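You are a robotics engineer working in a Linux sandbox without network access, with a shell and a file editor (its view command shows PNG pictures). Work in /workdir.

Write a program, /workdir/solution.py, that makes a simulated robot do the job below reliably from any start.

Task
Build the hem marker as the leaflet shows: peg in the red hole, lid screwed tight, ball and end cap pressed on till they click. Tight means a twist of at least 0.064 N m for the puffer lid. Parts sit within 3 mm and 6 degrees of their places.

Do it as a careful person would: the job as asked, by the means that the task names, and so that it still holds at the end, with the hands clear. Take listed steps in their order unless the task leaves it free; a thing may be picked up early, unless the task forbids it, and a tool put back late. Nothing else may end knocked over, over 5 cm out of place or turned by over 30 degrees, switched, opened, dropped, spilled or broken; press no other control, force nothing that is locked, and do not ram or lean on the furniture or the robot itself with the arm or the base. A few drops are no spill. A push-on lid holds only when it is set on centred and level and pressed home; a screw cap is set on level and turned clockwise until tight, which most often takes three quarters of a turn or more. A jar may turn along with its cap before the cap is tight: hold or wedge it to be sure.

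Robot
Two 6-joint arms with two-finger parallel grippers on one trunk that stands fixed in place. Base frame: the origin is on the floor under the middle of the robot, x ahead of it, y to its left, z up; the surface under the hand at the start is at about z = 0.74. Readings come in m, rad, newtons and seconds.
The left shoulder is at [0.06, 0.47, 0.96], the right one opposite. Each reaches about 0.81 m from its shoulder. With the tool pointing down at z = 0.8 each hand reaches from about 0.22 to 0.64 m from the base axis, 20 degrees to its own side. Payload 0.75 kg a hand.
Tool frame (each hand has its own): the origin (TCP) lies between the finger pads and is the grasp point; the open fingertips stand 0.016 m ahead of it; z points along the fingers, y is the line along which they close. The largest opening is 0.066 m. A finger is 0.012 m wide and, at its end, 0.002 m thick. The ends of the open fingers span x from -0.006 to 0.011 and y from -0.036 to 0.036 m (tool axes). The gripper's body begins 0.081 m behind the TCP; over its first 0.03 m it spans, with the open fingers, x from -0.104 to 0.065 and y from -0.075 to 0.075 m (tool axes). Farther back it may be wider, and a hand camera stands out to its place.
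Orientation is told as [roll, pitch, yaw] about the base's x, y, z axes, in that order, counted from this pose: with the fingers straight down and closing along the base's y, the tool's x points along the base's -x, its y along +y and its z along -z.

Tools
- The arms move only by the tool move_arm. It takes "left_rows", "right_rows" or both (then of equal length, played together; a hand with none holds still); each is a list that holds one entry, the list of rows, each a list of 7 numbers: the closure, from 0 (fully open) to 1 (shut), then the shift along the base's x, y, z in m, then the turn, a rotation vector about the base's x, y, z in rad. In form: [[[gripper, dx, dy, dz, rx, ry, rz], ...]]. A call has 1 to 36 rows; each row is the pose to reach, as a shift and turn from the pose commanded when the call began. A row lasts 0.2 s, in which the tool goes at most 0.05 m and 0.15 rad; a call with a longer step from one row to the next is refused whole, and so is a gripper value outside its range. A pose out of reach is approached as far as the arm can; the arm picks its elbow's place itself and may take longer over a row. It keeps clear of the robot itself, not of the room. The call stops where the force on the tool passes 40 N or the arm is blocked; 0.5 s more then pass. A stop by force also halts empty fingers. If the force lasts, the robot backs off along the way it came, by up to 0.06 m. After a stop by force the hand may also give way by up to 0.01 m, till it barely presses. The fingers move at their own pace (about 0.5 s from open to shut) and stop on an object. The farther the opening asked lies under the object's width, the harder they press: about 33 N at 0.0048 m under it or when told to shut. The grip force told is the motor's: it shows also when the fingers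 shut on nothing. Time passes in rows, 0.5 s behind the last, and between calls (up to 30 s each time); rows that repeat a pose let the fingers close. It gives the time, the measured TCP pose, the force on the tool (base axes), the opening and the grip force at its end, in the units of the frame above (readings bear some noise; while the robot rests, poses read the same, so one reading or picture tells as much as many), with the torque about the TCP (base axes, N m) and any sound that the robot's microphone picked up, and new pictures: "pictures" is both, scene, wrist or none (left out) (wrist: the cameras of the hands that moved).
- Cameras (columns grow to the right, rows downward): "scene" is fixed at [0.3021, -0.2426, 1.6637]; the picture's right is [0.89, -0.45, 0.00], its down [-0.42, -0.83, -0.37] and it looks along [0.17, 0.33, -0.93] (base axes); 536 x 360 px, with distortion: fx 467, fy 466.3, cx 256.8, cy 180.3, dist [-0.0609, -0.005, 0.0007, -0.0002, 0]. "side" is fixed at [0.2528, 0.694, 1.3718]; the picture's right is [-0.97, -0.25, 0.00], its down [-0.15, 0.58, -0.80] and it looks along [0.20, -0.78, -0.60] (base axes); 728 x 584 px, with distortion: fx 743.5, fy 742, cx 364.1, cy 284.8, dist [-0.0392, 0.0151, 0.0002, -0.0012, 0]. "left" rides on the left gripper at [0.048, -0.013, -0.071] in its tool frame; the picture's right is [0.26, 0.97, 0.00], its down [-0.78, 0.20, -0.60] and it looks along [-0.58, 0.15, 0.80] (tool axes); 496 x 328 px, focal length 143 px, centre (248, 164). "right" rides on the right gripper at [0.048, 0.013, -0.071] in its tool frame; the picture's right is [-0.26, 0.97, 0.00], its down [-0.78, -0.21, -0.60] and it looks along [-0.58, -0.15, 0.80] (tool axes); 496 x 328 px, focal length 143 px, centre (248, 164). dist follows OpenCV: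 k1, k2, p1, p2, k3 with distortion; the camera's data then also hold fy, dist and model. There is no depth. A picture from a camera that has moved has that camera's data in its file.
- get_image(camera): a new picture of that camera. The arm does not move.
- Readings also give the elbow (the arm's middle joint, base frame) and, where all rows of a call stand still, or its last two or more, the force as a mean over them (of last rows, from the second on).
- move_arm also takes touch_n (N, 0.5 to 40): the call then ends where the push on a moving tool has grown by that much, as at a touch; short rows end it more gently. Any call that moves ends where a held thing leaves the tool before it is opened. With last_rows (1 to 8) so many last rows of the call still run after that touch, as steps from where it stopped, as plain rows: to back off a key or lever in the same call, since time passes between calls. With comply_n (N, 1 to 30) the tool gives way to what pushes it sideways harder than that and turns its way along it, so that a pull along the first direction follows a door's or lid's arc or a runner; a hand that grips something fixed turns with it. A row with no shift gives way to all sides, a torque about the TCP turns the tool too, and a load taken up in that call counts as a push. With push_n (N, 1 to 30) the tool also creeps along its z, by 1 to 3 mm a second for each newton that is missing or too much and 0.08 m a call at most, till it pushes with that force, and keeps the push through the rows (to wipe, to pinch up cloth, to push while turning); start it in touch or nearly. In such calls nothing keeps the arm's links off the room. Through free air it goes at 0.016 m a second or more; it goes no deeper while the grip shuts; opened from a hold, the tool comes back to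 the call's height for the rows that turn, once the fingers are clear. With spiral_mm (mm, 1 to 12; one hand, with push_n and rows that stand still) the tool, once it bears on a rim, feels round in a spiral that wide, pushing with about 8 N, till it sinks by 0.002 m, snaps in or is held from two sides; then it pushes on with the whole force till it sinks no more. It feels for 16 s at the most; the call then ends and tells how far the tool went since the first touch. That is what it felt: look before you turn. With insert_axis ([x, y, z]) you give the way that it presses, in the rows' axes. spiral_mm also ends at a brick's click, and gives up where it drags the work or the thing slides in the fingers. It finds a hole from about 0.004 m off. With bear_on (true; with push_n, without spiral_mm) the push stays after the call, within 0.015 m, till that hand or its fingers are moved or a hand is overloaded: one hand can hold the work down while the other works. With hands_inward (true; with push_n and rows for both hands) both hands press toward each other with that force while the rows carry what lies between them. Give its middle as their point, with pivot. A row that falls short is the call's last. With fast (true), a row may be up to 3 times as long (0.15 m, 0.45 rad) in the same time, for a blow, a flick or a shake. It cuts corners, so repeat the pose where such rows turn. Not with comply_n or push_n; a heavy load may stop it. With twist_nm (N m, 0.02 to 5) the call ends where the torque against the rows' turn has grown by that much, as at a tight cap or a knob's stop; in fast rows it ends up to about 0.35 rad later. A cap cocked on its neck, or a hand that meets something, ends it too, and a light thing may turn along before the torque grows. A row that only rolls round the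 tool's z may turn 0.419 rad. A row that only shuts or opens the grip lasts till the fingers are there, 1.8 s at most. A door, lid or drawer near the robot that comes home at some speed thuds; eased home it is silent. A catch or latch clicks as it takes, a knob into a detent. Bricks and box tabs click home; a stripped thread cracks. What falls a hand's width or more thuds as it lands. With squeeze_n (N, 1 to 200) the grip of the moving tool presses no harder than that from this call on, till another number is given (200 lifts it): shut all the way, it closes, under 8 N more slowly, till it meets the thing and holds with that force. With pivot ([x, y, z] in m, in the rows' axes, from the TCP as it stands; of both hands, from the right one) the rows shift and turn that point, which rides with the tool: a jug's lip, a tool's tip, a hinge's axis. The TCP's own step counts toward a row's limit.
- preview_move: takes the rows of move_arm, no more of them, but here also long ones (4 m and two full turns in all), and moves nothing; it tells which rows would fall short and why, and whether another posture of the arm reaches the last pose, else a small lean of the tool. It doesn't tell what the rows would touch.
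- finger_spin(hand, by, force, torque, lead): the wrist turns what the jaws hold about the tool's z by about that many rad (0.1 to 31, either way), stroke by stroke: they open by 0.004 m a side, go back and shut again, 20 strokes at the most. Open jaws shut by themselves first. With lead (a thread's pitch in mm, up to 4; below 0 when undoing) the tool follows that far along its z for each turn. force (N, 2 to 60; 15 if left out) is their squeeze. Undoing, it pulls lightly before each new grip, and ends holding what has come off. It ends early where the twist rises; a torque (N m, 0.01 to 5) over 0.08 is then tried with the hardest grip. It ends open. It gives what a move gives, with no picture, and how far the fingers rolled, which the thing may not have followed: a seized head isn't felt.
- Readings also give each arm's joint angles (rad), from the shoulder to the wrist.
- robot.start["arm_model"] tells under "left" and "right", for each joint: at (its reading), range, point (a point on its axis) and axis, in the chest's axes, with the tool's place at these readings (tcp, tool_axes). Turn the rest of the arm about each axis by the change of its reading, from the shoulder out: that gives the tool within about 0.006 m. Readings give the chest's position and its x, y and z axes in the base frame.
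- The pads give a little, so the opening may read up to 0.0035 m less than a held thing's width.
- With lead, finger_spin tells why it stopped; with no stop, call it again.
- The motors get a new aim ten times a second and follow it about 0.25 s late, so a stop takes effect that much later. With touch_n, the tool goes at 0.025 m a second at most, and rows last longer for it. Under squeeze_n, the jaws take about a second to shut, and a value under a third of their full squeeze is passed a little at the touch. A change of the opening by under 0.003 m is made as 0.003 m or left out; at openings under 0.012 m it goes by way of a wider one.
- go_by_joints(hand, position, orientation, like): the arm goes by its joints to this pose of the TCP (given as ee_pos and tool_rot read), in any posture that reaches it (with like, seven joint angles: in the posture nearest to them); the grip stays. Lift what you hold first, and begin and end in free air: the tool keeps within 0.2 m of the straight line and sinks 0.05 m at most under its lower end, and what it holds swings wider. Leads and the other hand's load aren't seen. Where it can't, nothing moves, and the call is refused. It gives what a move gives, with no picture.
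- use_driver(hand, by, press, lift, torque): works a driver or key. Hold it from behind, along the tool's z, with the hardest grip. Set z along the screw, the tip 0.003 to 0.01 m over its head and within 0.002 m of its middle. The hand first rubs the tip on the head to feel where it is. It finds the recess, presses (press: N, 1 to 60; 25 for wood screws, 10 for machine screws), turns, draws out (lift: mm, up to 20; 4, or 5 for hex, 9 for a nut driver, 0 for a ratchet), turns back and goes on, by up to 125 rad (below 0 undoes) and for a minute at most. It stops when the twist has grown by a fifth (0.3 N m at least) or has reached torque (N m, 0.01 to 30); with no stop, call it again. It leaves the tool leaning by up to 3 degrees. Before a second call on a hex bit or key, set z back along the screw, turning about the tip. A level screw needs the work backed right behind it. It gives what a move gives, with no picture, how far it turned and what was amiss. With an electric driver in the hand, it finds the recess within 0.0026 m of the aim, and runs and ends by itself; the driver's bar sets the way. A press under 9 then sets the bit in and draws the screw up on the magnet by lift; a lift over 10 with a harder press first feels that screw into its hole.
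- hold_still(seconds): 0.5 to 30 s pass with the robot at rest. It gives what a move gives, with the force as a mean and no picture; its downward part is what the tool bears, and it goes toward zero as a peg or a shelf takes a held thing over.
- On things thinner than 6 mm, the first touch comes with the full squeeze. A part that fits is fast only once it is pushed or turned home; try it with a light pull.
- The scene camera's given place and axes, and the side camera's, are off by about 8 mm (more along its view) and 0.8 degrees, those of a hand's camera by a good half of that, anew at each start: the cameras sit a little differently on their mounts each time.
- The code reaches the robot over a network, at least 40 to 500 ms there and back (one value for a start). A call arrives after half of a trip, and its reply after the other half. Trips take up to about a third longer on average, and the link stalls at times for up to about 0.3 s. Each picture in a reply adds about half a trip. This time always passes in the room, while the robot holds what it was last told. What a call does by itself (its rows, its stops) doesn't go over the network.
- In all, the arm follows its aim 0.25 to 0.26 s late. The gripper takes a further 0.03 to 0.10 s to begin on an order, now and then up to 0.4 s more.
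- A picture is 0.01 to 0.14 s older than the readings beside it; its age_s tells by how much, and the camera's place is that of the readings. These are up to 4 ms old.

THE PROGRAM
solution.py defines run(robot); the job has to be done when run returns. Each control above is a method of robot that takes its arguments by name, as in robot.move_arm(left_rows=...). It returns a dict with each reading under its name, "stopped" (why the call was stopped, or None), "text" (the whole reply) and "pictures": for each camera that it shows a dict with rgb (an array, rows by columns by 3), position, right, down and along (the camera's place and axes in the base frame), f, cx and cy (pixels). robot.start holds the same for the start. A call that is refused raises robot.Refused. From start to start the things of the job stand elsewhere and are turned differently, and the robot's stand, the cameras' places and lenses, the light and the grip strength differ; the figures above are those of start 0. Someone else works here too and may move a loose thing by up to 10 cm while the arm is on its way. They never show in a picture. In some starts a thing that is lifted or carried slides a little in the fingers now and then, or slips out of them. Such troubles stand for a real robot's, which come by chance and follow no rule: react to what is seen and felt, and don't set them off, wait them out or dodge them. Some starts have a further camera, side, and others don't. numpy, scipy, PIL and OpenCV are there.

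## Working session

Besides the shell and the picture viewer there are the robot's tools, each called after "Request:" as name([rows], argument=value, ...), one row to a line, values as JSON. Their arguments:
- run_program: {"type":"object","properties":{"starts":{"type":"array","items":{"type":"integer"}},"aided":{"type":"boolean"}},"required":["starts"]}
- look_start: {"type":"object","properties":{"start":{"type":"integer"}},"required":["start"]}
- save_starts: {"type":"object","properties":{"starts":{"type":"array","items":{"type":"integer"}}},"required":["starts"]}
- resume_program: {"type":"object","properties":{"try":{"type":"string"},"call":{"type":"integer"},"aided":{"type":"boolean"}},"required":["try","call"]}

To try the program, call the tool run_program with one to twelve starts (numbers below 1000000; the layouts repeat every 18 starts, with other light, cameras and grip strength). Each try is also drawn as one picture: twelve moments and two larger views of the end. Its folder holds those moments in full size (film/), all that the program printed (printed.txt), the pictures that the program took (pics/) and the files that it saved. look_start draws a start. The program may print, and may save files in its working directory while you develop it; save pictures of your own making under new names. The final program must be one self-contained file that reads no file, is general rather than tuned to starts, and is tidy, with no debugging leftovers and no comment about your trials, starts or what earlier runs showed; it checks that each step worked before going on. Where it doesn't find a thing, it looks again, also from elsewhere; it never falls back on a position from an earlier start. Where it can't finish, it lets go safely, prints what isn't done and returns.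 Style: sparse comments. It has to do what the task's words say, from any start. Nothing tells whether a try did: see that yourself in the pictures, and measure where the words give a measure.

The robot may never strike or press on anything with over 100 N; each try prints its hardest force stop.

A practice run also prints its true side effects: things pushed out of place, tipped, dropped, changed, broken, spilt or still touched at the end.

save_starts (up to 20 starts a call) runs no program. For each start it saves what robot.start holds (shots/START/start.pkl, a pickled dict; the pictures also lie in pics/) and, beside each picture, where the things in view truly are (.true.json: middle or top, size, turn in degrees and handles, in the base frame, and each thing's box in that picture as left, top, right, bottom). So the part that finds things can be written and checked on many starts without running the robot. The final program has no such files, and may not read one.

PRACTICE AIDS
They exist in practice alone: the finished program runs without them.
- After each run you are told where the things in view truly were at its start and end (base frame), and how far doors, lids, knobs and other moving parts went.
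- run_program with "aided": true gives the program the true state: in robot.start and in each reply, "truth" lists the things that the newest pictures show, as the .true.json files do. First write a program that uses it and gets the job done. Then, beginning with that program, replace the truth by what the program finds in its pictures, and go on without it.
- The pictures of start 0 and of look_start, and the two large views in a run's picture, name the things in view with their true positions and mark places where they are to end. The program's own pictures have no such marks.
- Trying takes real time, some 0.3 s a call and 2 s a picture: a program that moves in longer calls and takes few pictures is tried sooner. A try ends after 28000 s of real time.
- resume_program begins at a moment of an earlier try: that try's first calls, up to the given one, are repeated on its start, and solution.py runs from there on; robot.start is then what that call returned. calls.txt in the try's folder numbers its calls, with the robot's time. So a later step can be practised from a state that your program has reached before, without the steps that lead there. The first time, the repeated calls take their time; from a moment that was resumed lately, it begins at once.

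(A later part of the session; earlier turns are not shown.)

```bash
cd /workdir; grep -v ' look ' runs/019_start13/dev.txt | cut -c1-190 | head -130
```

```text
STATE 285 lid
289 PICK lid right z [ 0.2  0.1 -1. ] at [ 459.5 -209.5  740.1] t 632 cpu 3
297 held [ 1.8 -0.   0.9 -0.3 -0.4  0.4] width 29.0
299    lid seen side [ 0.7 -1.5] past -21.3 out 30.3 slant [-0.7  0.1  0. ]
303    lid seen side [-0.9 -0. ] past -20.6 out 29.6 slant [-1.5 -0.2  0. ]
306    lid seen side [1.2 0.7] past -9.2 out 18.2 slant [-0.5 -0.4 -0. ]
309    lid seen side [ 0.4 -0.1] past -3.0 out 12.0 slant [ 0.1 -0.6 -0. ]
TRIAL 1.6 0.8 lid [ 470 -134  887] y-17 t3 | cartridge [ 469 -133  854] y107 t2
310    lid feed(8.5 r1.6 f0.8) F[ 2.  1. -2.] side [-0.1 -0. ] past 2.2 out 6.8 slant [ 0.1 -0.  -0. ]
lid [ 471 -134  881] y-17 t3 | cartridge [ 471 -133  857] y107 t3
312    lid seen side [0.5 0. ] past 3.0 out 6.0 slant [ 0.4 -0.4 -0. ]
315    lid seen side [2.2 0.7] past -3.7 out 12.7 slant [ 2.4  1.2 -0. ]
TRIAL 3 1.5 lid [ 471 -133  889] y-18 t3 | cartridge [ 471 -133  864] y106 t3
316    lid feed(8.5 r3.0 f1.5) F[-2. -1. -2.] side [ 0.4 -0.8] past 2.4 out 6.6 slant [-0.2  0.4  0. ]
lid [ 469 -131  882] y-18 t1 | cartridge [ 469 -132  858] y106 t1
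318    lid seen side [ 0.3 -0. ] past 2.9 out 6.1 slant [-0.2 -0.2  0. ]
321    lid seen side [2.  0.3] past -3.6 out 12.6 slant [ 1.4  0.3 -0. ]
TRIAL 4.5 1.5 lid [ 469 -131  889] y-19 t1 | cartridge [ 469 -132  865] y105 t1
322    lid feed(8.5 r4.5 f1.5) F[-6. -5. -0.] side [ 1.4 -1.1] past 5.1 out 3.9 slant [-0.5  0.3 -0. ]
lid [ 467 -130  880] y-19 t2 | cartridge [ 468 -132  856] y106 t2
324    lid seen side [-0.3 -0.3] past 4.7 out 4.3 slant [-1.7 -0.5  0. ]
327    lid seen side [ 1.5 -0.1] past -4.5 out 13.5 slant [ 1.7  0.2 -0. ]
TRIAL 3 0.6 lid [ 468 -131  891] y-19 t1 | cartridge [ 469 -132  866] y107 t1
328    lid feed(8.5 r3.0 f0.6) F[ 7.  5. -2.] side [ 1.1 -1.8] past 2.7 out 6.3 slant [-0.3  0.2 -0. ]
lid [ 467 -130  884] y-18 t2 | cartridge [ 467 -132  859] y106 t2
330    lid seen side [0.3 0.3] past 3.0 out 6.0 slant [ 0.3  0.9 -0. ]
333    lid seen side [0.9 0. ] past -3.3 out 12.3 slant [ 0.4  0.4 -0. ]
TRIAL 1.6 0.8 lid [ 466 -130  890] y-19 t2 | cartridge [ 467 -132  865] y105 t2
334    lid feed(8.5 r1.6 f0.8) F[-2. -0. -0.] side [-0.2  0.7] past 2.5 out 6.5 slant [-0.   0.1 -0. ]
lid [ 466 -129  884] y-19 t2 | cartridge [ 467 -131  860] y105 t2
336    lid seen side [ 0.1 -0.2] past 2.9 out 6.1 slant [-0.1 -0.4  0. ]
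339    lid seen side [1.3 0.2] past -4.6 out 13.6 slant [ 1.4  0.9 -0. ]
TRIAL 3 1.5 lid [ 466 -129  893] y-20 t2 | cartridge [ 467 -131  868] y104 t2
340    lid feed(8.5 r3.0 f1.5) F[-5. -3. -0.] side [ 0.9 -1.3] past 4.6 out 4.4 slant [ 0.   0.3 -0. ]
lid [ 465 -129  883] y-20 t3 | cartridge [ 466 -131  859] y105 t3
342    lid seen side [-0.5 -0.4] past 4.2 out 4.8 slant [-1.8 -0.6  0. ]
345    lid seen side [ 0.9 -0. ] past -3.7 out 12.7 slant [ 0.1  0.3 -0. ]
TRIAL 4.5 1.5 lid [ 465 -130  890] y-20 t1 | cartridge [ 466 -132  866] y105 t1
346    lid feed(8.5 r4.5 f1.5) F[ 5.  4. -1.] side [0.8 0. ] past 6.1 out 2.9 slant [-0.3  0.4 -0. ]
lid [ 466 -130  881] y-20 t1 | cartridge [ 466 -131  856] y104 t1
348    lid seen side [-0.4 -0.4] past 4.5 out 4.5 slant [-1.9 -1.   0. ]
351    lid seen side [1.9 0.4] past -2.7 out 11.7 slant [ 1.6  0.6 -0. ]
TRIAL 3 0.6 lid [ 467 -132  888] y-20 t2 | cartridge [ 467 -132  863] y104 t2
352    lid feed(8.5 r3.0 f0.6) F[-0. -0.  1.] side [1.3 0.4] past 2.8 out 6.2 slant [-0.4 -0.1  0. ]
lid [ 467 -131  882] y-21 t1 | cartridge [ 467 -132  858] y105 t1
354    lid seen side [0.1 0.1] past 3.5 out 5.5 slant [-0.6 -0.1  0. ]
357    lid seen side [0.8 0.2] past -3.4 out 12.4 slant [-0.   0.3 -0. ]
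TRIAL 1.6 0.8 lid [ 467 -131  889] y-20 t1 | cartridge [ 467 -132  864] y105 t1
358    lid feed(8.5 r1.6 f0.8) F[2. 1. 1.] side [ 0.5 -0. ] past 5.4 out 3.6 slant [-0.1  0.4 -0. ]
lid [ 466 -130  880] y-20 t1 | cartridge [ 467 -131  855] y104 t1
360    lid seen side [-0.4 -0.2] past 4.7 out 4.3 slant [-1.5 -0.8  0. ]
363    lid seen side [1.7 0.6] past -5.6 out 14.6 slant [ 1.5  0.7 -0. ]
TRIAL 3 1.5 lid [ 467 -131  891] y-21 t2 | cartridge [ 468 -132  866] y104 t2
364    lid feed(8.5 r3.0 f1.5) F[-5. -5. -1.] side [1.2 0.4] past 3.6 out 5.4 slant [-0.2  0.4 -0. ]
lid [ 467 -131  881] y-20 t2 | cartridge [ 467 -131  857] y105 t2
366    lid seen side [-0.1  0.2] past 3.8 out 5.2 slant [-1.2  0.1  0. ]
369    lid seen side [1.1 0.1] past -3.9 out 12.9 slant [ 1.2  0.  -0. ]
TRIAL 4.5 1.5 lid [ 467 -130  889] y-21 t1 | cartridge [ 467 -131  864] y105 t1
370    lid feed(8.5 r4.5 f1.5) F[-2. -2. -1.] side [0.7 1.4] past 4.4 out 4.6 slant [-0.1 -0.1  0. ]
lid [ 468 -129  881] y-20 t1 | cartridge [ 469 -131  856] y105 t1
372    lid seen side [-0.  -0.1] past 4.4 out 4.6 slant [-1.2 -1.   0. ]
375    lid seen side [1.9 0.1] past -2.9 out 11.9 slant [ 2.9  0.4 -0.1]
TRIAL 3 0.6 lid [ 468 -131  890] y-20 t2 | cartridge [ 469 -131  865] y105 t2
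376    lid feed(8.5 r3.0 f0.6) F[ 2.  1. -3.] side [ 1.  -1.3] past 2.9 out 6.1 slant [-0.1  0.5 -0. ]
lid [ 467 -129  884] y-20 t3 | cartridge [ 467 -131  859] y105 t3
378    lid seen side [-0.3 -0.1] past 3.8 out 5.2 slant [-1.4 -0.1  0. ]
```

```bash
cd /workdir; ls; ls src dev runs; wc -l src/*.py
```

```text
dev
old
pics
runs
shots
solution.py
src
start0
v
dev:
base0.py
build.py
calls.py
fake.py
finger.pkl
fitfinger.py
fitparts.py
fric.py
fric2.py
fric3.py
fric4.py
hands.pkl
hands.py
hands2.py
hd.pkl
hull.py
kin0.py
kp.py
lib.py
mv0.py
params.py
parts.pkl
servo.py
sheet.py
show.py
t.py
t2.py
t3.py
t4.py
t5.py
t6.py
t7.py
t8.py
t_survey.py
topdown.py
tri.py
truth.py
x_collect.py
x_dev.py
x_exp.py
x_fric.py
x_rec.py
x_rep.py
x_servo.py
x_try.py

runs:
002_start3
003_start0
004_start0
005_start11
005_start5
005_start6
006_start5
006_start6
007_start0
007_start1
007_start2
007_start4
008_start1
008_start4
009_start1
010_start1
011_start1
011_start4
012_start0
012_start1
012_start2
012_start3
012_start4
012_start5
012_start6
012_start7
012_start8
013_start13
013_start6
014_start13
014_start6
015_start1
015_start13
016_start13
017_start13
018_start13
019_start13

src:
a_geometry.py
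b_shapes.py
c_vision.py
d_kinematics.py
e_belief.py
f_arm.py
g_planning.py
h_workshop.py
i_choices.py
j_skills.py
k_fitting.py
  238 src/a_geometry.py
  151 src/b_shapes.py
  245 src/c_vision.py
   84 src/d_kinematics.py
  229 src/e_belief.py
  111 src/f_arm.py
  120 src/g_planning.py
  265 src/h_workshop.py
  221 src/i_choices.py
  136 src/j_skills.py
  102 src/k_fitting.py
 1902 total
```

```bash
cd /workdir; cat src/a_geometry.py src/b_shapes.py
```

```text
from contextlib import suppress

import cv2
import numpy as np
from scipy.ndimage import distance_transform_edt
from scipy.sparse.csgraph import dijkstra
from scipy.spatial import ConvexHull

cv2.setNumThreads(1)

MM = 1e-3
DEG = np.pi / 180
EX, EY, EZ = np.eye(3)
TABLE = 0.74


class Trouble(Exception):
    pass


# ---------------------------------------------------------------- geometry

def unit(v):
    return np.asarray(v, float) / np.linalg.norm(v)


def norm(v):
    return np.linalg.norm(v, axis=-1)


def ramp(x, lo, hi):
    return np.clip((x - lo) / (hi - lo), 0, 1)


def skew(v):
    return np.array([[0, -v[2], v[1]], [v[2], 0, -v[0]], [-v[1], v[0], 0]])


def turn(v):
    return cv2.Rodrigues(np.asarray(v, float))[0]


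def rotvec(R):
    v = np.array([R[2, 1] - R[1, 2], R[0, 2] - R[2, 0], R[1, 0] - R[0, 1]]) / 2
    s, c = np.linalg.norm(v), (R[0, 0] + R[1, 1] + R[2, 2] - 1) / 2
    if c < -0.999:
        return cv2.Rodrigues(np.ascontiguousarray(R))[0].ravel()
    return v * (np.arctan2(s, c) / s) if s > 1e-9 else v


def frame(p=(0, 0, 0), R=None):
    T = np.eye(4)
    T[:3, 3] = p
    if R is not None:
        T[:3, :3] = R
    return T


def about(axis, angle):
    """Poses that turn by each angle about a coordinate axis."""
    angle = np.asarray(angle, float)
    T = np.zeros(angle.shape + (4, 4))
    i, j = (axis + 1) % 3, (axis + 2) % 3
    T[..., axis, axis] = T[..., 3, 3] = 1
    T[..., i, i] = T[..., j, j] = np.cos(angle)
    T[..., j, i] = np.sin(angle)
    T[..., i, j] = -T[..., j, i]
    return T


def at(x, y, z):
    return frame(np.array([x, y, z]) * MM)


def inv(T):
    return frame(-T[:3, :3].T @ T[:3, 3], T[:3, :3].T)


def apply(T, X):
    return np.asarray(X) @ T[:3, :3].T + T[:3, 3]


def nudge(T, xi):
    return T @ frame(xi[:3], turn(xi[3:]))


def gap(A, B):
    D = inv(A) @ B
    return np.r_[D[:3, 3], rotvec(D[:3, :3])]


def offset(A, B):
    """The shift and turn from A to B in the base's axes."""
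    return np.r_[B[:3, 3] - A[:3, 3], rotvec(B[:3, :3] @ A[:3, :3].T)]


def blend(A, B, t):
    return nudge(A, gap(A, B) * t)


def shifted(T, d):
    T = np.array(T)
    T[..., :3, 3] += d
    return T


def turned(T, v, pivot):
    R = turn(v)
    return frame(pivot - R @ pivot, R) @ T


def heading(v):
    return np.arctan2(v[1], v[0])


def wrap(a):
    return (a + np.pi) % (2 * np.pi) - np.pi


def swing(a, b):
    """The smallest rotation that takes direction a to direction b."""
    n = np.cross(a, b)
    s = np.linalg.norm(n)
    if s < 1e-9:
        return np.eye(3) if a @ b > 0 else turn(np.pi * unit(np.cross(a, np.roll(a, 1) + (0.1, 0.2, 0.3))))
    return turn(n / s * np.arctan2(s, a @ b))


class Solid:
    """A convex piece of a shape."""

    def __init__(self, points, colour, creases=True, outlined=True):
        self.points, self.colour = np.asarray(points, float), colour
        hull = ConvexHull(self.points)
        normals = hull.equations[:, :3]
        self.planes = hull.equations[np.unique(hull.equations.round(6) + 0.0, axis=0, return_index=True)[1]]
        face, k = np.nonzero(hull.neighbors > np.arange(len(normals))[:, None])
        n1, n2 = normals[face], normals[hull.neighbors[face, k]]
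        bend = (n1 * n2).sum(1)
        keep = (bend < 0.9999) & outlined
        self.ends = np.c_[hull.simplices[face, (k + 1) % 3], hull.simplices[face, (k + 2) % 3]][keep]
        self.n1, self.n2, self.sharp = n1[keep], n2[keep], (bend[keep] < 0.6) & creases
        self.centre = (self.points.min(0) + self.points.max(0)) / 2
        self.radius, self.volume = norm(self.points - self.centre).max(), hull.volume

    def edges(self, eye):
        """Vertex pairs of the edges that face the eye, and which of them are outline."""
        to_eye = eye - self.points[self.ends[:, 0]]
        f1, f2 = (self.n1 * to_eye).sum(1) > 0, (self.n2 * to_eye).sum(1) > 0
        use = (f1 != f2) | (self.sharp & f1)
        return self.ends[use], (f1 != f2)[use]

    def hides(self, eye, X, grow):
        """Which of the points X lie behind or in this solid, seen from the eye."""
        ray = X - eye
        t = np.clip(ray @ (self.centre - eye) / (ray * ray).sum(1), 0, 1)
        near = np.linalg.norm(eye + ray * t[:, None] - self.centre, axis=1) < self.radius + 2 * max(grow, 0)
        if near.any():
            room = grow - self.planes[:, :3] @ eye - self.planes[:, 3]
            rate = ray[near] @ self.planes[:, :3].T
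            cross = room / np.where(np.abs(rate) < 1e-12, 1e-12, rate)
            enter = np.where(rate < 0, cross, 0).max(1)
            near[near] = enter < np.where(rate >= 0, cross, 1).min(1).clip(max=1)
        return near

    def distance(self, X):
        return (X @ self.planes[:, :3].T + self.planes[:, 3]).max(1)


class Mark:
    """A closed line on a flat face: a label's border or the rim of a hole."""

    def __init__(self, points, normal, colour=None):
        self.points, self.normal, self.colour = np.asarray(points, float), np.asarray(normal, float), colour
        self.centre = self.points.mean(0)
        self.radius = norm(self.points - self.centre).max()
        n = np.arange(len(self.points))
        self.ends = np.c_[n, np.roll(n, -1)]

    def edges(self, eye):
        facing = self.normal @ unit(eye - self.centre) > 0.25
        ends = self.ends if facing else self.ends[:0]
        return ends, np.full(len(ends), self.colour is not None)


class Bulk:
    """The distance field of a shape, for keeping clear of it."""

    def __init__(self, shape, cell=1.5 * MM, pad=24 * MM):
        self.shape, self.cell, self.pad = shape, cell, pad
        solids = [piece for piece in shape if isinstance(piece, Solid)]
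        self.corners = np.vstack([solid.points for solid in solids])
        self.centre = (self.corners.min(0) + self.corners.max(0)) / 2
        self.radius = norm(self.corners - self.centre).max()
        self.origin = self.corners.min(0) - pad
        inside = np.zeros(np.ceil((np.ptp(self.corners, axis=0) + 2 * pad) / cell).astype(int) + 1, bool)
        for solid in solids:
            lo, hi = self.cells(solid.points.min(0)), self.cells(solid.points.max(0)) + 1
            for layer in np.mgrid[tuple(map(slice, lo, hi))].reshape(3, hi[0] - lo[0], -1).transpose(1, 2, 0):
                inside[tuple(layer.T)] |= solid.distance(self.origin + layer * cell) < cell / 4
        self.field = ((distance_transform_edt(~inside) - distance_transform_edt(inside) + inside - 0.25) * cell).astype(np.float32)

    def cells(self, X):
        return ((X - self.origin) / self.cell + 0.5).astype(int)

    def distance(self, X):
        return self.field.take(np.ravel_multi_index(self.cells(X).T, self.field.shape, mode='clip'))

    def skin(self, spacing):
        points = np.vstack([self.corners, self.origin + np.argwhere(np.abs(self.field) < self.cell / 2) * self.cell])
        points = points[self.distance(points) > -self.cell]
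        return points[np.unique(np.floor(points / spacing), axis=0, return_index=True)[1]]


def hull(points, colour='black', **options):
    return Solid(np.array(points) * MM, colour, **options)


def box(x, y, z, colour='black', **options):
    return hull([(a, b, c) for a in x for b in y for c in z], colour, **options)


def circle(r, z, n=24):
    a = (np.arange(n) + 0.5) * 2 * np.pi / n
    r = r * (1 + (np.pi / n) ** 2 / 3)
    return np.c_[r * np.cos(a), r * np.sin(a), np.full(n, z)] * MM


def lathe(profile, colour, n=24, **options):
    return Solid(np.vstack([circle(r, z, n) for r, z in profile]), colour, **options)


def oblong(x, y, z, colour=None):
    return Mark(np.array([(x[0], y[0], z), (x[1], y[0], z), (x[1], y[1], z), (x[0], y[1], z)]) * MM, EZ, colour)


def both(v, mid=0.0):
    return mid - v, mid + v


# ---------------------------------------------------------------- shapes (mm)

class Kind:
    """A part: its shape, the ways to hold it and the ways it can lie."""

    def __init__(self, colour, shape, holds=(), round_=False, cell=1.6 * MM, slants=(0,)):
        self.colour, self.shape, self.round, self.slants = colour, shape, round_, np.array(slants) * DEG
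        self.bulk = Bulk(shape, cell, 20 * MM + 3 * cell)
        self.skin = self.bulk.skin(5 * cell)
        solids = [piece for piece in shape if isinstance(piece, Solid)]
        self.weight_centre = np.average([s.centre for s in solids], axis=0, weights=[s.volume for s in solids])
        self.rests = self.resting_poses()
        self.grasps = [g for hold in holds for g in self.grasps_of(*hold)]

    def resting_poses(self):
        planes = Solid(self.bulk.corners, None).planes
        height = -planes[:, :3] @ self.weight_centre - planes[:, 3]
        under = self.weight_centre + planes[:, :3] * height[:, None]
        downs = []
        for n in planes[(under @ planes[:, :3].T + planes[:, 3]).max(1) < 1e-6, :3]:
            n = np.array([np.hypot(*n[:2]), 0, n[2]]) if self.round else n
            if all(n @ known < 0.99 for known in downs):
                downs.append(n)
        return [self.laid(frame(R=swing(n, -EZ))) for n in sorted(downs, key=lambda n: n[2])]

    def rest(self, up):
        return max(self.rests, key=lambda T: T[2, :3] @ up)

    def laid(self, T):
        """The pose T moved up or down until the part touches the table."""
        return shifted(T, EZ * (TABLE - apply(T, self.bulk.corners)[:, 2].min()))

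    def steadiness(self, T):
        """The slope on which it would tip over, lying like T."""
        X = apply(T, self.bulk.corners) - apply(T, self.weight_centre)
        feet = X[X[:, 2] < X[:, 2].min() + 0.1 * MM]
        return (feet @ circle(1 / MM, 0).T).max(0).min() / -feet[0, 2]

    def alike(self, T, count=18):
        """The poses that look like T and may differ in how the part can be taken from the table."""
        if not self.round:
            return T[None]
        if abs(T[2, 2]) > 0.95:
            return T @ about(2, np.arange(count) * 2 * np.pi / count)
        return T @ about(2, heading(T[2]) + np.r_[self.slants, self.slants + np.pi])

    def grasps_of(self, point, across, width, cost=0.0, fits=True):
        point, y, width = np.array(point) * MM, unit(across), width * MM
        for lean in np.arange(0, 181 if self.round else 360, 12) * DEG:
            z = turn(y * lean) @ unit(y * y[2] - EZ)
            for roll in (1, -1):
                for depth in (12, 7):
                    T = frame(point, np.c_[np.cross(y, z) * roll, y * roll, z]) @ at(-3, 0, -depth)
                    shut, wide = (self.bulk.distance(apply(T, hand_points(w))).min() for w in (width, width + 12 * MM))
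                    if shut > -1.6 * MM and wide > 2.5 * MM:
                        yield Grasp(T, width, point, cost + 0.04 * (depth - 7), fits)


class Grasp:
    def __init__(self, T, width, point, cost, fits):
        self.T, self.width, self.point, self.cost, self.fits = T, width, point, cost, fits


def finger_shape(side):
    def face(*points):
        return [(x, (17 - z) * 0.1, z) for x, z in points]

    def piece(points):
        return hull(np.array(points) * (1, side, 1), creases=False)

    knuckle = [(17 + 9.6 * np.cos(a), -50.1 + 9.6 * np.sin(a)) for a in np.arange(16) * np.pi / 8]
    return [piece(face((-1.9, 16.2), (7.8, 16), (-20.6, -55.6), (-26.8, -53.9))
                  + [(-1.9, 2.4, 16.2), (-20.6, 27, -55.6), (-26.8, 27, -53.9), (-12.3, 23.4, -34.7), (-20, 23.4, -34.7)]),
            piece(face((8, 16.2), (-1.9, 16.2), (10.5, -43.7), (18.7, -36.8))
                  + [(8, 2.4, 16.2), (-1.9, 2.4, 16.2), (18.7, 25.6, -36.8), (10.5, 25.6, -43.7)]),
            piece(face(*knuckle) + [(x, 27, z) for x, z in knuckle]),
            piece([(x, y, z) for x in (-19.2, 18.9) for y in (8, 27) for z in (-55.6, -82)])]


def screw_holes(side):
    ring = circle(1.1, 0, 12)[:, [0, 2, 1]]
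    return [Mark((ring + np.array([x, 7.95, -62.2]) * MM) * (1, side, 1), -side * EY, 'void') for x in (-12.2, 0, 12.1)]


def palm_shape():
    return [hull([(x, y * w, z) for x in both(23) for y in (-1, 1) for w, z in ((75, -81), (75, -100), (36, -135))]),
            box(both(24), both(30), (-165, -110)), box(both(28), both(28), (-225, -160)),
            hull([(x, y, z) for y in both(24) for x, z in ((-106, -117), (-93, -93), (-50, -116), (-63, -141))]),
            box((-60, -20), both(14), (-140, -118)), box((44, 65), both(23), (-90, -68)),
            hull([(x, y * w, z) for y in (-1, 1) for x, w, z in ((50, 17, -76), (50, 17, -86), (18, 4, -90), (18, 4, -100))])]


def hand_points(width):
    return np.vstack([PALM_SKIN, FINGER_SKIN + EY * width / 2, (FINGER_SKIN + EY * width / 2) * (1, -1, 1)])


FINGERS = {side: Bulk(finger_shape(side)) for side in (1, -1)}
PALM = Bulk(palm_shape(), 4 * MM, 40 * MM)
FOREARM = Bulk([box((-40, 320), both(35), both(35))], 7 * MM, 50 * MM)
UPPER_ARM = [box((0, 340), both(45), both(65))]
PALM_SKIN, FOREARM_SKIN = PALM.skin(20 * MM), FOREARM.skin(45 * MM)
FINGER_SKIN = np.vstack([[p for p in FINGERS[1].skin(4 * MM) if p[2] > -2 * MM],
                         [p for p in FINGERS[1].skin(11 * MM) if p[2] <= -2 * MM]])
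HAND_MARGIN = np.clip(-0.1 * hand_points(0)[:, 2], 0, 10 * MM)


def make_kinds():
    def hole(r, z, colour=None):
        return Mark(circle(r, 0, 16)[:, [0, 2, 1]] + np.array([0, -5.8, z]) * MM, -EY, colour)

    plate = [(x * (50.2 + 14.8 * np.cos(a)), y * (30.2 + 14.8 * np.sin(a)), z)
             for x in (-1, 1) for y in (-1, 1) for a in np.linspace(0, np.pi / 2, 5) for z in (0, 4.2)]
    bulb = [(20.3 * np.sin(a), 31.2 - 21.4 * np.cos(a)) for a in np.linspace(0.15, np.pi - 0.15, 16)]
    return {
        'leaflet': Kind('white', [
            hull([(x, y, z) for y in both(210) for x, z in ((0, 3.5), (5, 0), (193, 262), (188, 265))], 'white'),
            hull([(x, y, z) for y in both(195) for x, z in ((10, 0), (193, 0), (193, 255))], 'white', outlined=False)], cell=6 * MM),
        'foot': Kind('navy', [
            hull(plate, 'navy'), box(both(60.2), both(40.2), (3.2, 14.1), 'navy'), box(both(14.9, -20), both(11), (14.1, 39), 'navy'),
            oblong(both(10, -20), both(6), 39), oblong(both(25.2, 28), both(8.2, -22), 14.1, 'wood')],
            [((-20, 0, 27), EX, 30), ((-20, 0, 27), EY, 22)], cell=2 * MM),
        'rest': Kind('wood', [
            box(both(18), both(60), (0, 3), 'wood'), box(both(18), (-55, -43), (3, 14), 'wood'), box(both(18), (43, 55), (3, 14), 'wood')], cell=2 * MM),
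        'rule': Kind('wood', [
            box(both(9.9), both(5.8), (0, 190.3), 'wood'), lathe([(2.8, 189), (2.8, 198)], 'brass', 12),
            hole(2.6, 49.1), hole(2.6, 74.1), hole(2.6, 99.1), hole(5.75, 74.1, 'red')],
            [((0, 0, 95), EX, 20), ((0, 0, 80), EX, 20, 0.2), ((0, 0, 110), EX, 20, 0.3), ((0, 0, 95), EY, 12, 0.3)]),
        'peg': Kind('red', [
            lathe([(7.7, 0), (7.7, 12)], 'red'), lathe([(4, 11), (4, 18.1)], 'steel', 16),
            lathe([(2.4, 17), (2.4, 40.8), (1.4, 42.3)], 'steel', 12, creases=False)],
            [((0, 0, 8.5), EY, 15.6)], True),
        'slider': Kind('black', [
            box(both(13.7), both(9.6), (0, 41.4)), box(both(18.2, 58.1), both(18.2), (0, 19.3)), box((12.7, 41), both(5), (0.2, 15)),
            oblong(both(10.2), both(6.15), 41.4), oblong(both(15.3, 58.1), both(15.3), 19.3)],
            [((4, 0, 26), EY, 19.2), ((0, 0, 30), EX, 27.4, 0.2), ((52, 0, 11), EY, 36.4, 0.6)]),
        'puffer': Kind('white', [
            box(both(14.8), both(14.8), (0, 34.4), 'white'), lathe([(10.9, 33.4), (10.9, 43.4)], 'white'), Mark(circle(8.2, 43.4), EZ),
            hull([(x, s * y, z) for x, y in ((14.3, 3.3), (35.9, 10.8)) for s in (-1, 1) for z in (25.5, 30.1)], 'brass')],
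            [((0, 0, 29), EY, 29.6)] + [((0, 0, 42), (1, y, 0), 21.8, 1.0) for y in (0, 1, -1)]),
        'cartridge': Kind('sky', [lathe([(5.9, 0), (7.15, 2), (7.15, 40.8), (5.3, 43.4)], 'sky', creases=False)],
            [((0, 0, 38), EY, 14.3), ((0, 0, 22), EY, 14.3, 0.2, False)], True),
        'lid': Kind('black', [lathe([(15, 0), (15, 18.3)], 'black', 32), lathe([(3.1, 17), (3.1, 28)], 'brass', 12, creases=False)],
            [((0, 0, 12.5), EY, 30)], True),
        'ball': Kind('orange', [
            lathe(bulb, 'orange', 32, creases=False), lathe([(8.55, 1), (8.55, 14)], 'orange', creases=False),
            lathe([(9.3, 0), (9.3, 3.4)], 'orange', creases=False)],
            [((0, 0, 31), (0, 1, z), 41, 1.2 * abs(z)) for z in (0, 0.8, -0.8)], True, slants=(0, 20, -20, 38, -38)),
        'cap': Kind('brass', [lathe([(10.7, 0), (10.7, 11.9), (7, 13.7), (3, 14.6)], 'brass', creases=False)],
            [((0, 0, 8.5), EY, 21.4)], True)}
```

```bash
cd /workdir; cat src/c_vision.py src/d_kinematics.py
```

```text
# ---------------------------------------------------------------- pictures

TABLE_RGB = np.array([105., 121., 109.])


def sample(image, uv):
    flat = np.asarray(uv, np.float32).reshape(-1, 2)
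    pad = 256 - len(flat) % 256
    grid = np.vstack([flat, np.zeros((pad, 2), np.float32)]).reshape(-1, 256, 2)
    out = cv2.remap(image, grid, None, cv2.INTER_LINEAR, borderMode=cv2.BORDER_REPLICATE)
    return out.reshape((-1,) + image.shape[2:])[:len(flat)].reshape(np.shape(uv)[:-1] + image.shape[2:])


def camera_pose(picture):
    u, _, vt = np.linalg.svd(np.array([picture[k] for k in ('right', 'down', 'along')], float).T)
    return frame(picture['position'], u @ vt)


class Body:
    """A shape that rides on a node; one that is not fitted only hides others."""

    def __init__(self, shape, node, local=np.eye(4), fitted=True, grow=0.3 * MM):
        self.shape, self.node, self.local, self.fitted, self.grow = shape, node, local, fitted, grow

    def world(self):
        return self.node.world() @ self.local


class Sight:
    """How bodies should show in a camera."""

    def __init__(self, picture, camera, bodies):
        self.f = np.array([picture['f'], picture.get('fy', picture['f'])], float)
        self.c = np.array([picture['cx'], picture['cy']], float) - 0.5
        self.camera, self.bodies, self.size = camera, bodies, np.array(np.shape(picture['rgb'])[1::-1])

    def pixels(self, Xc):
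        return Xc[..., :2] / np.maximum(Xc[..., 2:], 1e-4) * self.f + self.c

    def project(self, X):
        return self.pixels(apply(inv(self.camera.world()), X))

    def inside(self, uv, border=3):
        return ((uv > border) & (uv < self.size - 1 - border)).all(-1)

    def unexplained(self):
        """1 where no known body covers the picture."""
        mask, to_camera = np.ones(self.size[::-1], np.uint8), inv(self.camera.world())
        for body in self.bodies:
            for piece in body.shape:
                Xc = apply(to_camera @ body.world(), piece.points)
                if Xc[:, 2].min() > 0.01:
                    cv2.fillConvexPoly(mask, cv2.convexHull(self.pixels(Xc).round().astype(np.int32)), 0)
        return cv2.erode(mask, np.ones((3, 3)))

    def outlines(self, mover=None, only=None):
        """The visible outlines of all fitted bodies, or of those that a given node moves in the picture."""
        eye, screens = self.camera.world()[:3, 3], []
        for body in self.bodies:
            T = body.world()
            screens += [(body, piece, inv(T), apply(T, piece.centre) - eye) for piece in body.shape if isinstance(piece, Solid)]
        rays, radii = np.array([s[3] for s in screens]), np.array([s[1].radius + 2 * s[0].grow for s in screens])
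        found = []
        for body in self.bodies:
            if not body.fitted or only and body.node not in only or mover and body.node.rides_on(mover) == self.camera.rides_on(mover):
                continue
            outline = Outline(self, body.shape, body.world(), body)
            if outline.weight.sum() >= 4:
                X = apply(body.world(), outline.X)
                middle = X.mean(0) - eye
                apart = np.arccos(np.clip(rays @ unit(middle) / norm(rays), -1, 1))
                near = (apart < half_angle(radii, rays) + half_angle(norm(X - X.mean(0)).max(), middle))
                seen = np.ones(len(X), bool)
                for k in np.nonzero(near & (norm(rays) - radii < norm(X - eye).max()))[0]:
                    owner, piece, N, _ = screens[k]
                    hidden = piece.hides(apply(N, eye), apply(N, X), -0.1 * MM if owner is body else owner.grow)
                    seen &= ~hidden | (owner is body and outline.piece == body.shape.index(piece))
                outline.keep(seen)
            if outline.weight.sum() >= 4:
                found.append(outline)
        return found


class View(Sight):
    """A picture, undistorted and balanced on the green table."""

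    def __init__(self, picture, camera, bodies, table):
        super().__init__(picture, camera, bodies)
        rgb = np.asarray(picture['rgb'])[..., :3].astype(np.float32)
        if picture.get('dist') is not None:
            K = np.array([[self.f[0], 0, self.c[0]], [0, self.f[1], self.c[1]], [0, 0, 1]])
            rgb = cv2.undistort(rgb, K, np.asarray(picture['dist'], float))
        Xc = apply(inv(camera.world()), table)
        uv = self.pixels(Xc)
        u, v = uv[self.inside(uv) & (Xc[:, 2] > 0.03)].astype(int).T
        bare = rgb[v, u][self.unexplained()[v, u] > 0]
        if len(bare) > 150:
            camera.gain = (TABLE_RGB / np.median(bare + 1, axis=0)).astype(np.float32)
        self.rgb, self.glare = rgb * camera.gain, ramp(rgb[..., :2].min(2), 225, 248)
        soft = cv2.GaussianBlur(self.rgb, (0, 0), 0.6) + 8
        self.light = np.log(soft.sum(2) / np.float32(TABLE_RGB.sum() + 24))
        self.red, self.blue = np.log(soft[..., 0] / soft[..., 1]), np.log(soft[..., 2] / soft[..., 1])
        self.maps = {}
        sums = cv2.blur(cv2.blur(np.dstack([self.like('table') * self.light, self.like('table')]), (31, 31)), (31, 31))
        self.light -= sums[..., 0] / (sums[..., 1] + 0.03)

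    def like(self, colour):
        """How well each pixel fits a colour, from 0 to 1."""
        if colour not in self.maps:
            l, a, b = self.light, self.red, self.blue
            self.maps[colour] = {
                'table': lambda: ramp(np.hypot(a + 0.14, b + 0.11), 0.14, 0.08) * ramp(l, -1.1, -0.8),
                'navy': lambda: ramp(b, 0.0, 0.16) * ramp(a, -0.04, -0.14),
                'sky': lambda: ramp(b, 0.04, 0.24) * ramp(a, -0.22, -0.34) * ramp(l, -0.65, -0.35),
                'wood': lambda: ramp(a, -0.04, 0.12) * ramp(a, 0.55, 0.4) * ramp(b, -0.12, -0.3),
                'brass': lambda: np.maximum(ramp(a, -0.06, 0.1) * ramp(a, 0.6, 0.45) * ramp(b, -0.15, -0.45), 0.7 * self.glare),
                'red': lambda: ramp(a, 0.05, 0.45) * ramp(b + 0.5 * a, -0.2, 0.0),
                'orange': lambda: ramp(a, 0.15, 0.55) * ramp(b, 0.0, -0.18),
                'white': lambda: np.maximum(ramp(np.hypot(a, b) - 0.25 * l.clip(0.1), 0.11, 0.03) * ramp(l, -0.5, -0.15), 0.7 * self.glare),
                'steel': lambda: ramp(np.hypot(a, b), 0.14, 0.06),
                'void': lambda: ramp(cv2.medianBlur((l * 60 + 160).clip(0, 255).astype(np.uint8), 21) / 60 - 160 / 60 - l, 0.08, 0.4),
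                'black': lambda: ramp(l, -0.15, -0.45) * ramp(np.hypot(a, b) + 0.1 * l, 0.13, 0.06),
            }[colour]().astype(np.float32)
        return self.maps[colour]


def half_angle(radius, ray):
    return np.where(radius < norm(ray), np.arcsin(np.minimum(radius / norm(ray), 1)), np.pi)


class Outline:
    """Points along the edges of a shape as a view should show them, and where they are found."""

    def __init__(self, view, shape, T, body=None, spacing=2.0):
        self.view, self.shape, self.body = view, shape, body
        M = inv(view.camera.world()) @ T
        eye, edges = inv(M)[:3, 3], []
        for k, piece in enumerate(shape):
            ends, rim = piece.edges(eye)
            edges.append(np.c_[piece.points[ends].reshape(-1, 6), np.tile([*piece.centre, k], (len(rim), 1)), rim])
        edges = np.vstack(edges)
        a, b = apply(M, edges[:, :3]), apply(M, edges[:, 3:6])
        length = norm(view.pixels(a) - view.pixels(b))
        count = np.where(np.maximum(a[:, 2], b[:, 2]) > 0.01, np.clip(np.round(length / spacing), 1, 70), 0).astype(int)
        i = np.repeat(np.arange(len(edges)), count)
        t = (np.arange(len(i)) - np.repeat(np.cumsum(count) - count, count) + 0.5) / count[i]
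        self.along = edges[i, 3:6] - edges[i, :3]
        self.X = edges[i, :3] + self.along * t[:, None]
        self.inward, self.piece, self.rim = edges[i, 6:9] - self.X, edges[i, 9].astype(int), edges[i, 10] > 0
        self.weight = np.minimum(length[i] / count[i] / spacing, 1)
        self.place(T)
        self.target, self.trust, self.noise = self.uv, np.zeros(len(i)), 1.0
        self.keep((self.depth > 0.015) & view.inside(self.uv))

    def keep(self, which):
        for name in ('X', 'along', 'inward', 'piece', 'rim', 'weight', 'uv', 'depth', 'normal', 'target', 'trust'):
            setattr(self, name, getattr(self, name)[which])

    def place(self, T):
        M = inv(self.view.camera.world()) @ T
        Xc = apply(M, np.array([self.X, self.X + self.along * 1e-3, self.X + self.inward * 1e-3]))
        self.uv, along, inward = self.view.pixels(Xc)
        normal = (along - self.uv)[:, ::-1] * (1, -1) / (norm(along - self.uv)[:, None] + 1e-12)
        self.normal = normal * np.where((normal * (inward - self.uv)).sum(1) > 0, -1, 1)[:, None]
        self.depth = Xc[0, :, 2]

    def contrast(self, uv, reach=1.4, which=slice(None)):
        """At places uv (points by candidates by 2): how much more of its colour lies inside than outside."""
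        out = np.zeros(uv.shape[:2], np.float32)
        colours, rim = np.array([str(piece.colour) for piece in self.shape])[self.piece[which]], self.rim[which]
        for colour in set(colours[rim]):
            i = rim & (colours == colour)
            step, like = self.normal[which][i, None] * reach, self.view.like(colour)
            out[i] = sample(like, uv[i] - step) - sample(like, uv[i] + step)
        return out

    def sparse(self, most=120):
        pick = np.nonzero(self.rim)[0]
        return pick[::len(pick) // most + 1]

    def slide(self, radius):
        """Finds the shift of the whole outline in the picture that fits its colours best."""
        pick, step = self.sparse(), max(1.0, radius / 12)
        self.trust, self.noise = np.zeros(len(self.X)), 2 + step
        if self.weight[pick].sum() < 3:
            return 0.0
        g = np.arange(-np.ceil(radius / step), np.ceil(radius / step) + 0.1) * step
        shifts = np.stack(np.meshgrid(g, g), -1).reshape(-1, 2)
        fit = self.weight[pick] @ self.contrast(self.uv[pick, None] + shifts, 1.0 + 0.6 * step, pick) / self.weight[pick].sum()
        best = np.argmax(fit * (1 - 0.15 * (shifts ** 2).sum(1) / radius ** 2))
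        self.target = self.uv + shifts[best]
        self.trust[pick] = self.weight[pick] * ramp(fit[best], 0.08, 0.25)
        return float(fit[best])

    def snap(self, radius):
        """Finds for each point the nearest fitting edge in the picture."""
        s = np.arange(-radius - 1, radius + 1.01, 0.5)
        line = self.uv[:, None] + self.normal[:, None] * s[:, None]
        side = self.normal[:, None, ::-1] * (0.7, -0.7)
        rgb = (sample(self.view.rgb, line + side) + sample(self.view.rgb, line - side)) / 2
        slope = norm(rgb[:, 2:] - rgb[:, :-2])
        before, mid, after = slope[:, :-2], slope[:, 1:-1], slope[:, 2:]
        s = s[2:-2]
        strength = ramp(mid / (rgb[:, 2:-2].mean(2) + 25), 0.03, 0.22) * (mid >= before) * (mid > after)
        match = np.where(self.rim[:, None], 0.35 + 0.65 * ramp(self.contrast(line[:, 2:-2]), -0.05, 0.45), 0.7)
        worth = np.sqrt(strength) * match
        i, k = np.arange(len(line)), np.argmax(worth * np.exp(-0.7 * (s / radius) ** 2), axis=1)
        bend = np.minimum(before + after - 2 * mid, -1e-6)[i, k]
        self.target = self.uv + self.normal * (s[k] + 0.25 * np.clip((before - after)[i, k] / bend, -2, 2))[:, None]
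        self.trust, self.noise = self.weight * worth[i, k], 0.7

    def misses(self):
        """The misses along the normals in pixels, and their change with a twist of the body about its origin."""
        view, C, T = self.view, self.view.camera.world(), self.body.world()
        Xc = apply(inv(C) @ T, self.X)
        g = self.normal * view.f / Xc[:, 2:]
        g = np.c_[g, -(g * Xc[:, :2]).sum(1) / Xc[:, 2]] @ C[:3, :3].T
        return ((view.pixels(Xc) - self.target) * self.normal).sum(1), np.c_[g, np.cross(self.X @ T[:3, :3].T, g)]

    def twist(self):
        origin = self.body.world()[:3, 3]
        return self.body.node.twist(origin) - self.view.camera.twist(origin)

    def doubt(self, cover):
        """By how many pixels the outline may be off."""
        J, G = self.misses()[1], self.twist()
        return np.sqrt(((J @ (G @ cover @ G.T)) * J).sum(1).max())

    def evidence(self, tolerance):
        """What the targets tell of the twist, allowing that the outline is a little swollen or displaced."""
        miss, J = self.misses()
        w = self.trust / (1 + (miss / tolerance) ** 2) ** 2 / self.noise ** 2 / (1 + self.trust.sum() / 200)
        slack = np.hypot(0.2 * self.noise, 0.1 * MM * self.view.f[0] / self.depth.mean())
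        J = np.c_[J, self.rim * 1.5, self.normal]
        H, e = J.T @ (J * w[:, None]), J.T @ (w * miss)
        K = H[:6, 6:] @ np.linalg.inv(H[6:, 6:] + np.eye(3) / slack ** 2)
        return H[:6, :6] - K @ H[6:, :6], e[:6] - K @ e[6:]

    def quality(self):
        """The share of the outline that lies on an edge of the picture."""
        hit = (np.abs(self.misses()[0]) < 0.9) & (self.trust > 0.25 * self.weight)
        share = self.weight * np.where(self.rim, 1, 0.3)
        return float(share @ hit / share.sum())


# ---------------------------------------------------------------- kinematics

JOINTS = [0, 1, 3, 4, 5, 6]
JOINT_AXES = (2, 1, 1, 0, 1, 0)
DOWN = np.diag([-1., 1., -1.])
FLANGE = frame(R=np.array([[0., 0, 1], [0, 1, 0], [-1, 0, 0]]))


def read_pose(reply, side):
    roll, pitch, yaw = reply[side + '_tool_rot']
    return frame(reply[side + '_ee_pos'], (about(2, yaw) @ about(1, pitch) @ about(0, roll))[:3, :3] @ DOWN)


class Kinematics:
    """An arm as its motors report it. Angles: azimuth, shoulder, elbow, forearm roll, wrist bend, hand roll."""

    def __init__(self, start, side):
        model, chest = start['arm_model'][side], np.round(start['chest position'], 2)
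        point = np.array(model['point'])[JOINTS] + chest
        tool = frame(np.array(model['tcp']) + chest, np.array(model['tool_axes']).T)
        self.shoulder = point[1]
        self.upper, self.fore, self.hand = np.linalg.norm(np.diff([*point[[1, 2, 4]], tool[:3, 3]], axis=0), axis=1)
        at = np.array(model['at'])[JOINTS]
        q = self.solve(tool)[0]
        if at[4] < 0:
            q = self.flipped(q)
        self.sign = np.sign((self.axes(self.links(q)) * np.array(model['axis'])[JOINTS]).sum(1))
        self.zero = wrap(q - self.sign * at)
        self.limits = np.sort(self.zero + self.sign * np.array(model['range'])[JOINTS].T, axis=0)

    @staticmethod
    def flipped(q):
        return np.r_[q[:3], wrap(q[3] + np.pi), -q[4], wrap(q[5] + np.pi)]

    def links(self, q):
        """The frames of the six links and of the tool."""
        q = np.asarray(q, float)
        T, out = frame(self.shoulder), []
        for k, length in enumerate((0, 0, self.upper, 0, self.fore, 0)):
            T = T @ frame((length, 0, 0)) @ about(JOINT_AXES[k], q[..., k])
            out.append(T)
        return np.stack(out + [T @ frame((self.hand, 0, 0)) @ FLANGE], -3)

    def tool(self, q):
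        return self.links(q)[..., 6, :, :]

    @staticmethod
    def axes(links):
        return links[range(6), :3, JOINT_AXES]

    def jacobian(self, q):
        links = self.links(q)
        axes = self.axes(links)
        return np.vstack([np.cross(axes, links[6, :3, 3] - links[:6, :3, 3]).T, axes.T])

    def solve(self, T):
        """Angles for tool poses, elbow up and wrist bent forward, and the wrist's distance from the shoulder."""
        d = T[..., :3, 3] - self.hand * T[..., :3, 2] - self.shoulder
        a, b, r = self.upper, self.fore, np.linalg.norm(d, axis=-1)
        azimuth = np.arctan2(d[..., 1], d[..., 0])
        shoulder = -np.arcsin(d[..., 2] / r) - np.arccos(np.clip((a * a + r * r - b * b) / (2 * a * r), -1, 1))
        elbow = np.arccos(np.clip((r * r - a * a - b * b) / (2 * a * b), -1, 1))
        M = about(1, -shoulder - elbow) @ about(2, -azimuth) @ T @ FLANGE.T
        return np.stack([azimuth, shoulder, elbow, np.arctan2(M[..., 1, 0], -M[..., 2, 0]),
                         np.arccos(np.clip(M[..., 0, 0], -1, 1)), np.arctan2(M[..., 0, 1], M[..., 0, 2])], -1), r

    def read(self, reply, side):
        """The angles that agree best with the joint readings and the tool pose reading."""
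        q = self.zero + self.sign * np.array(reply[side + '_joint angles'])[JOINTS]
        weight = 1 / np.array([0.12 * MM] * 3 + [0.9e-3] * 3)
        J = self.jacobian(q) * weight[:, None]
        miss = offset(self.tool(q), read_pose(reply, side)) * weight
        return q + np.linalg.solve(J.T @ J + np.eye(6) / 0.6e-3 ** 2, J.T @ miss)

    def load(self, q):
        """Roughly the torques that the arm's weight puts on its joints."""
        links = self.links(q)
        axes, torque = self.axes(links), np.zeros(6)
        for k, mass, at in ((1, 0.8, (0.2, 0, 0)), (2, 0.73, (0.19, 0, 0)), (4, 0.11, (0.03, 0, 0)), (6, 0.7, (-0.01, 0, -0.1))):
            n = min(k + 1, 6)
            torque[:n] += (axes[:n] * np.cross(apply(links[k], at) - links[:n, :3, 3], -9.81 * mass * EZ)).sum(1)
        return torque
```

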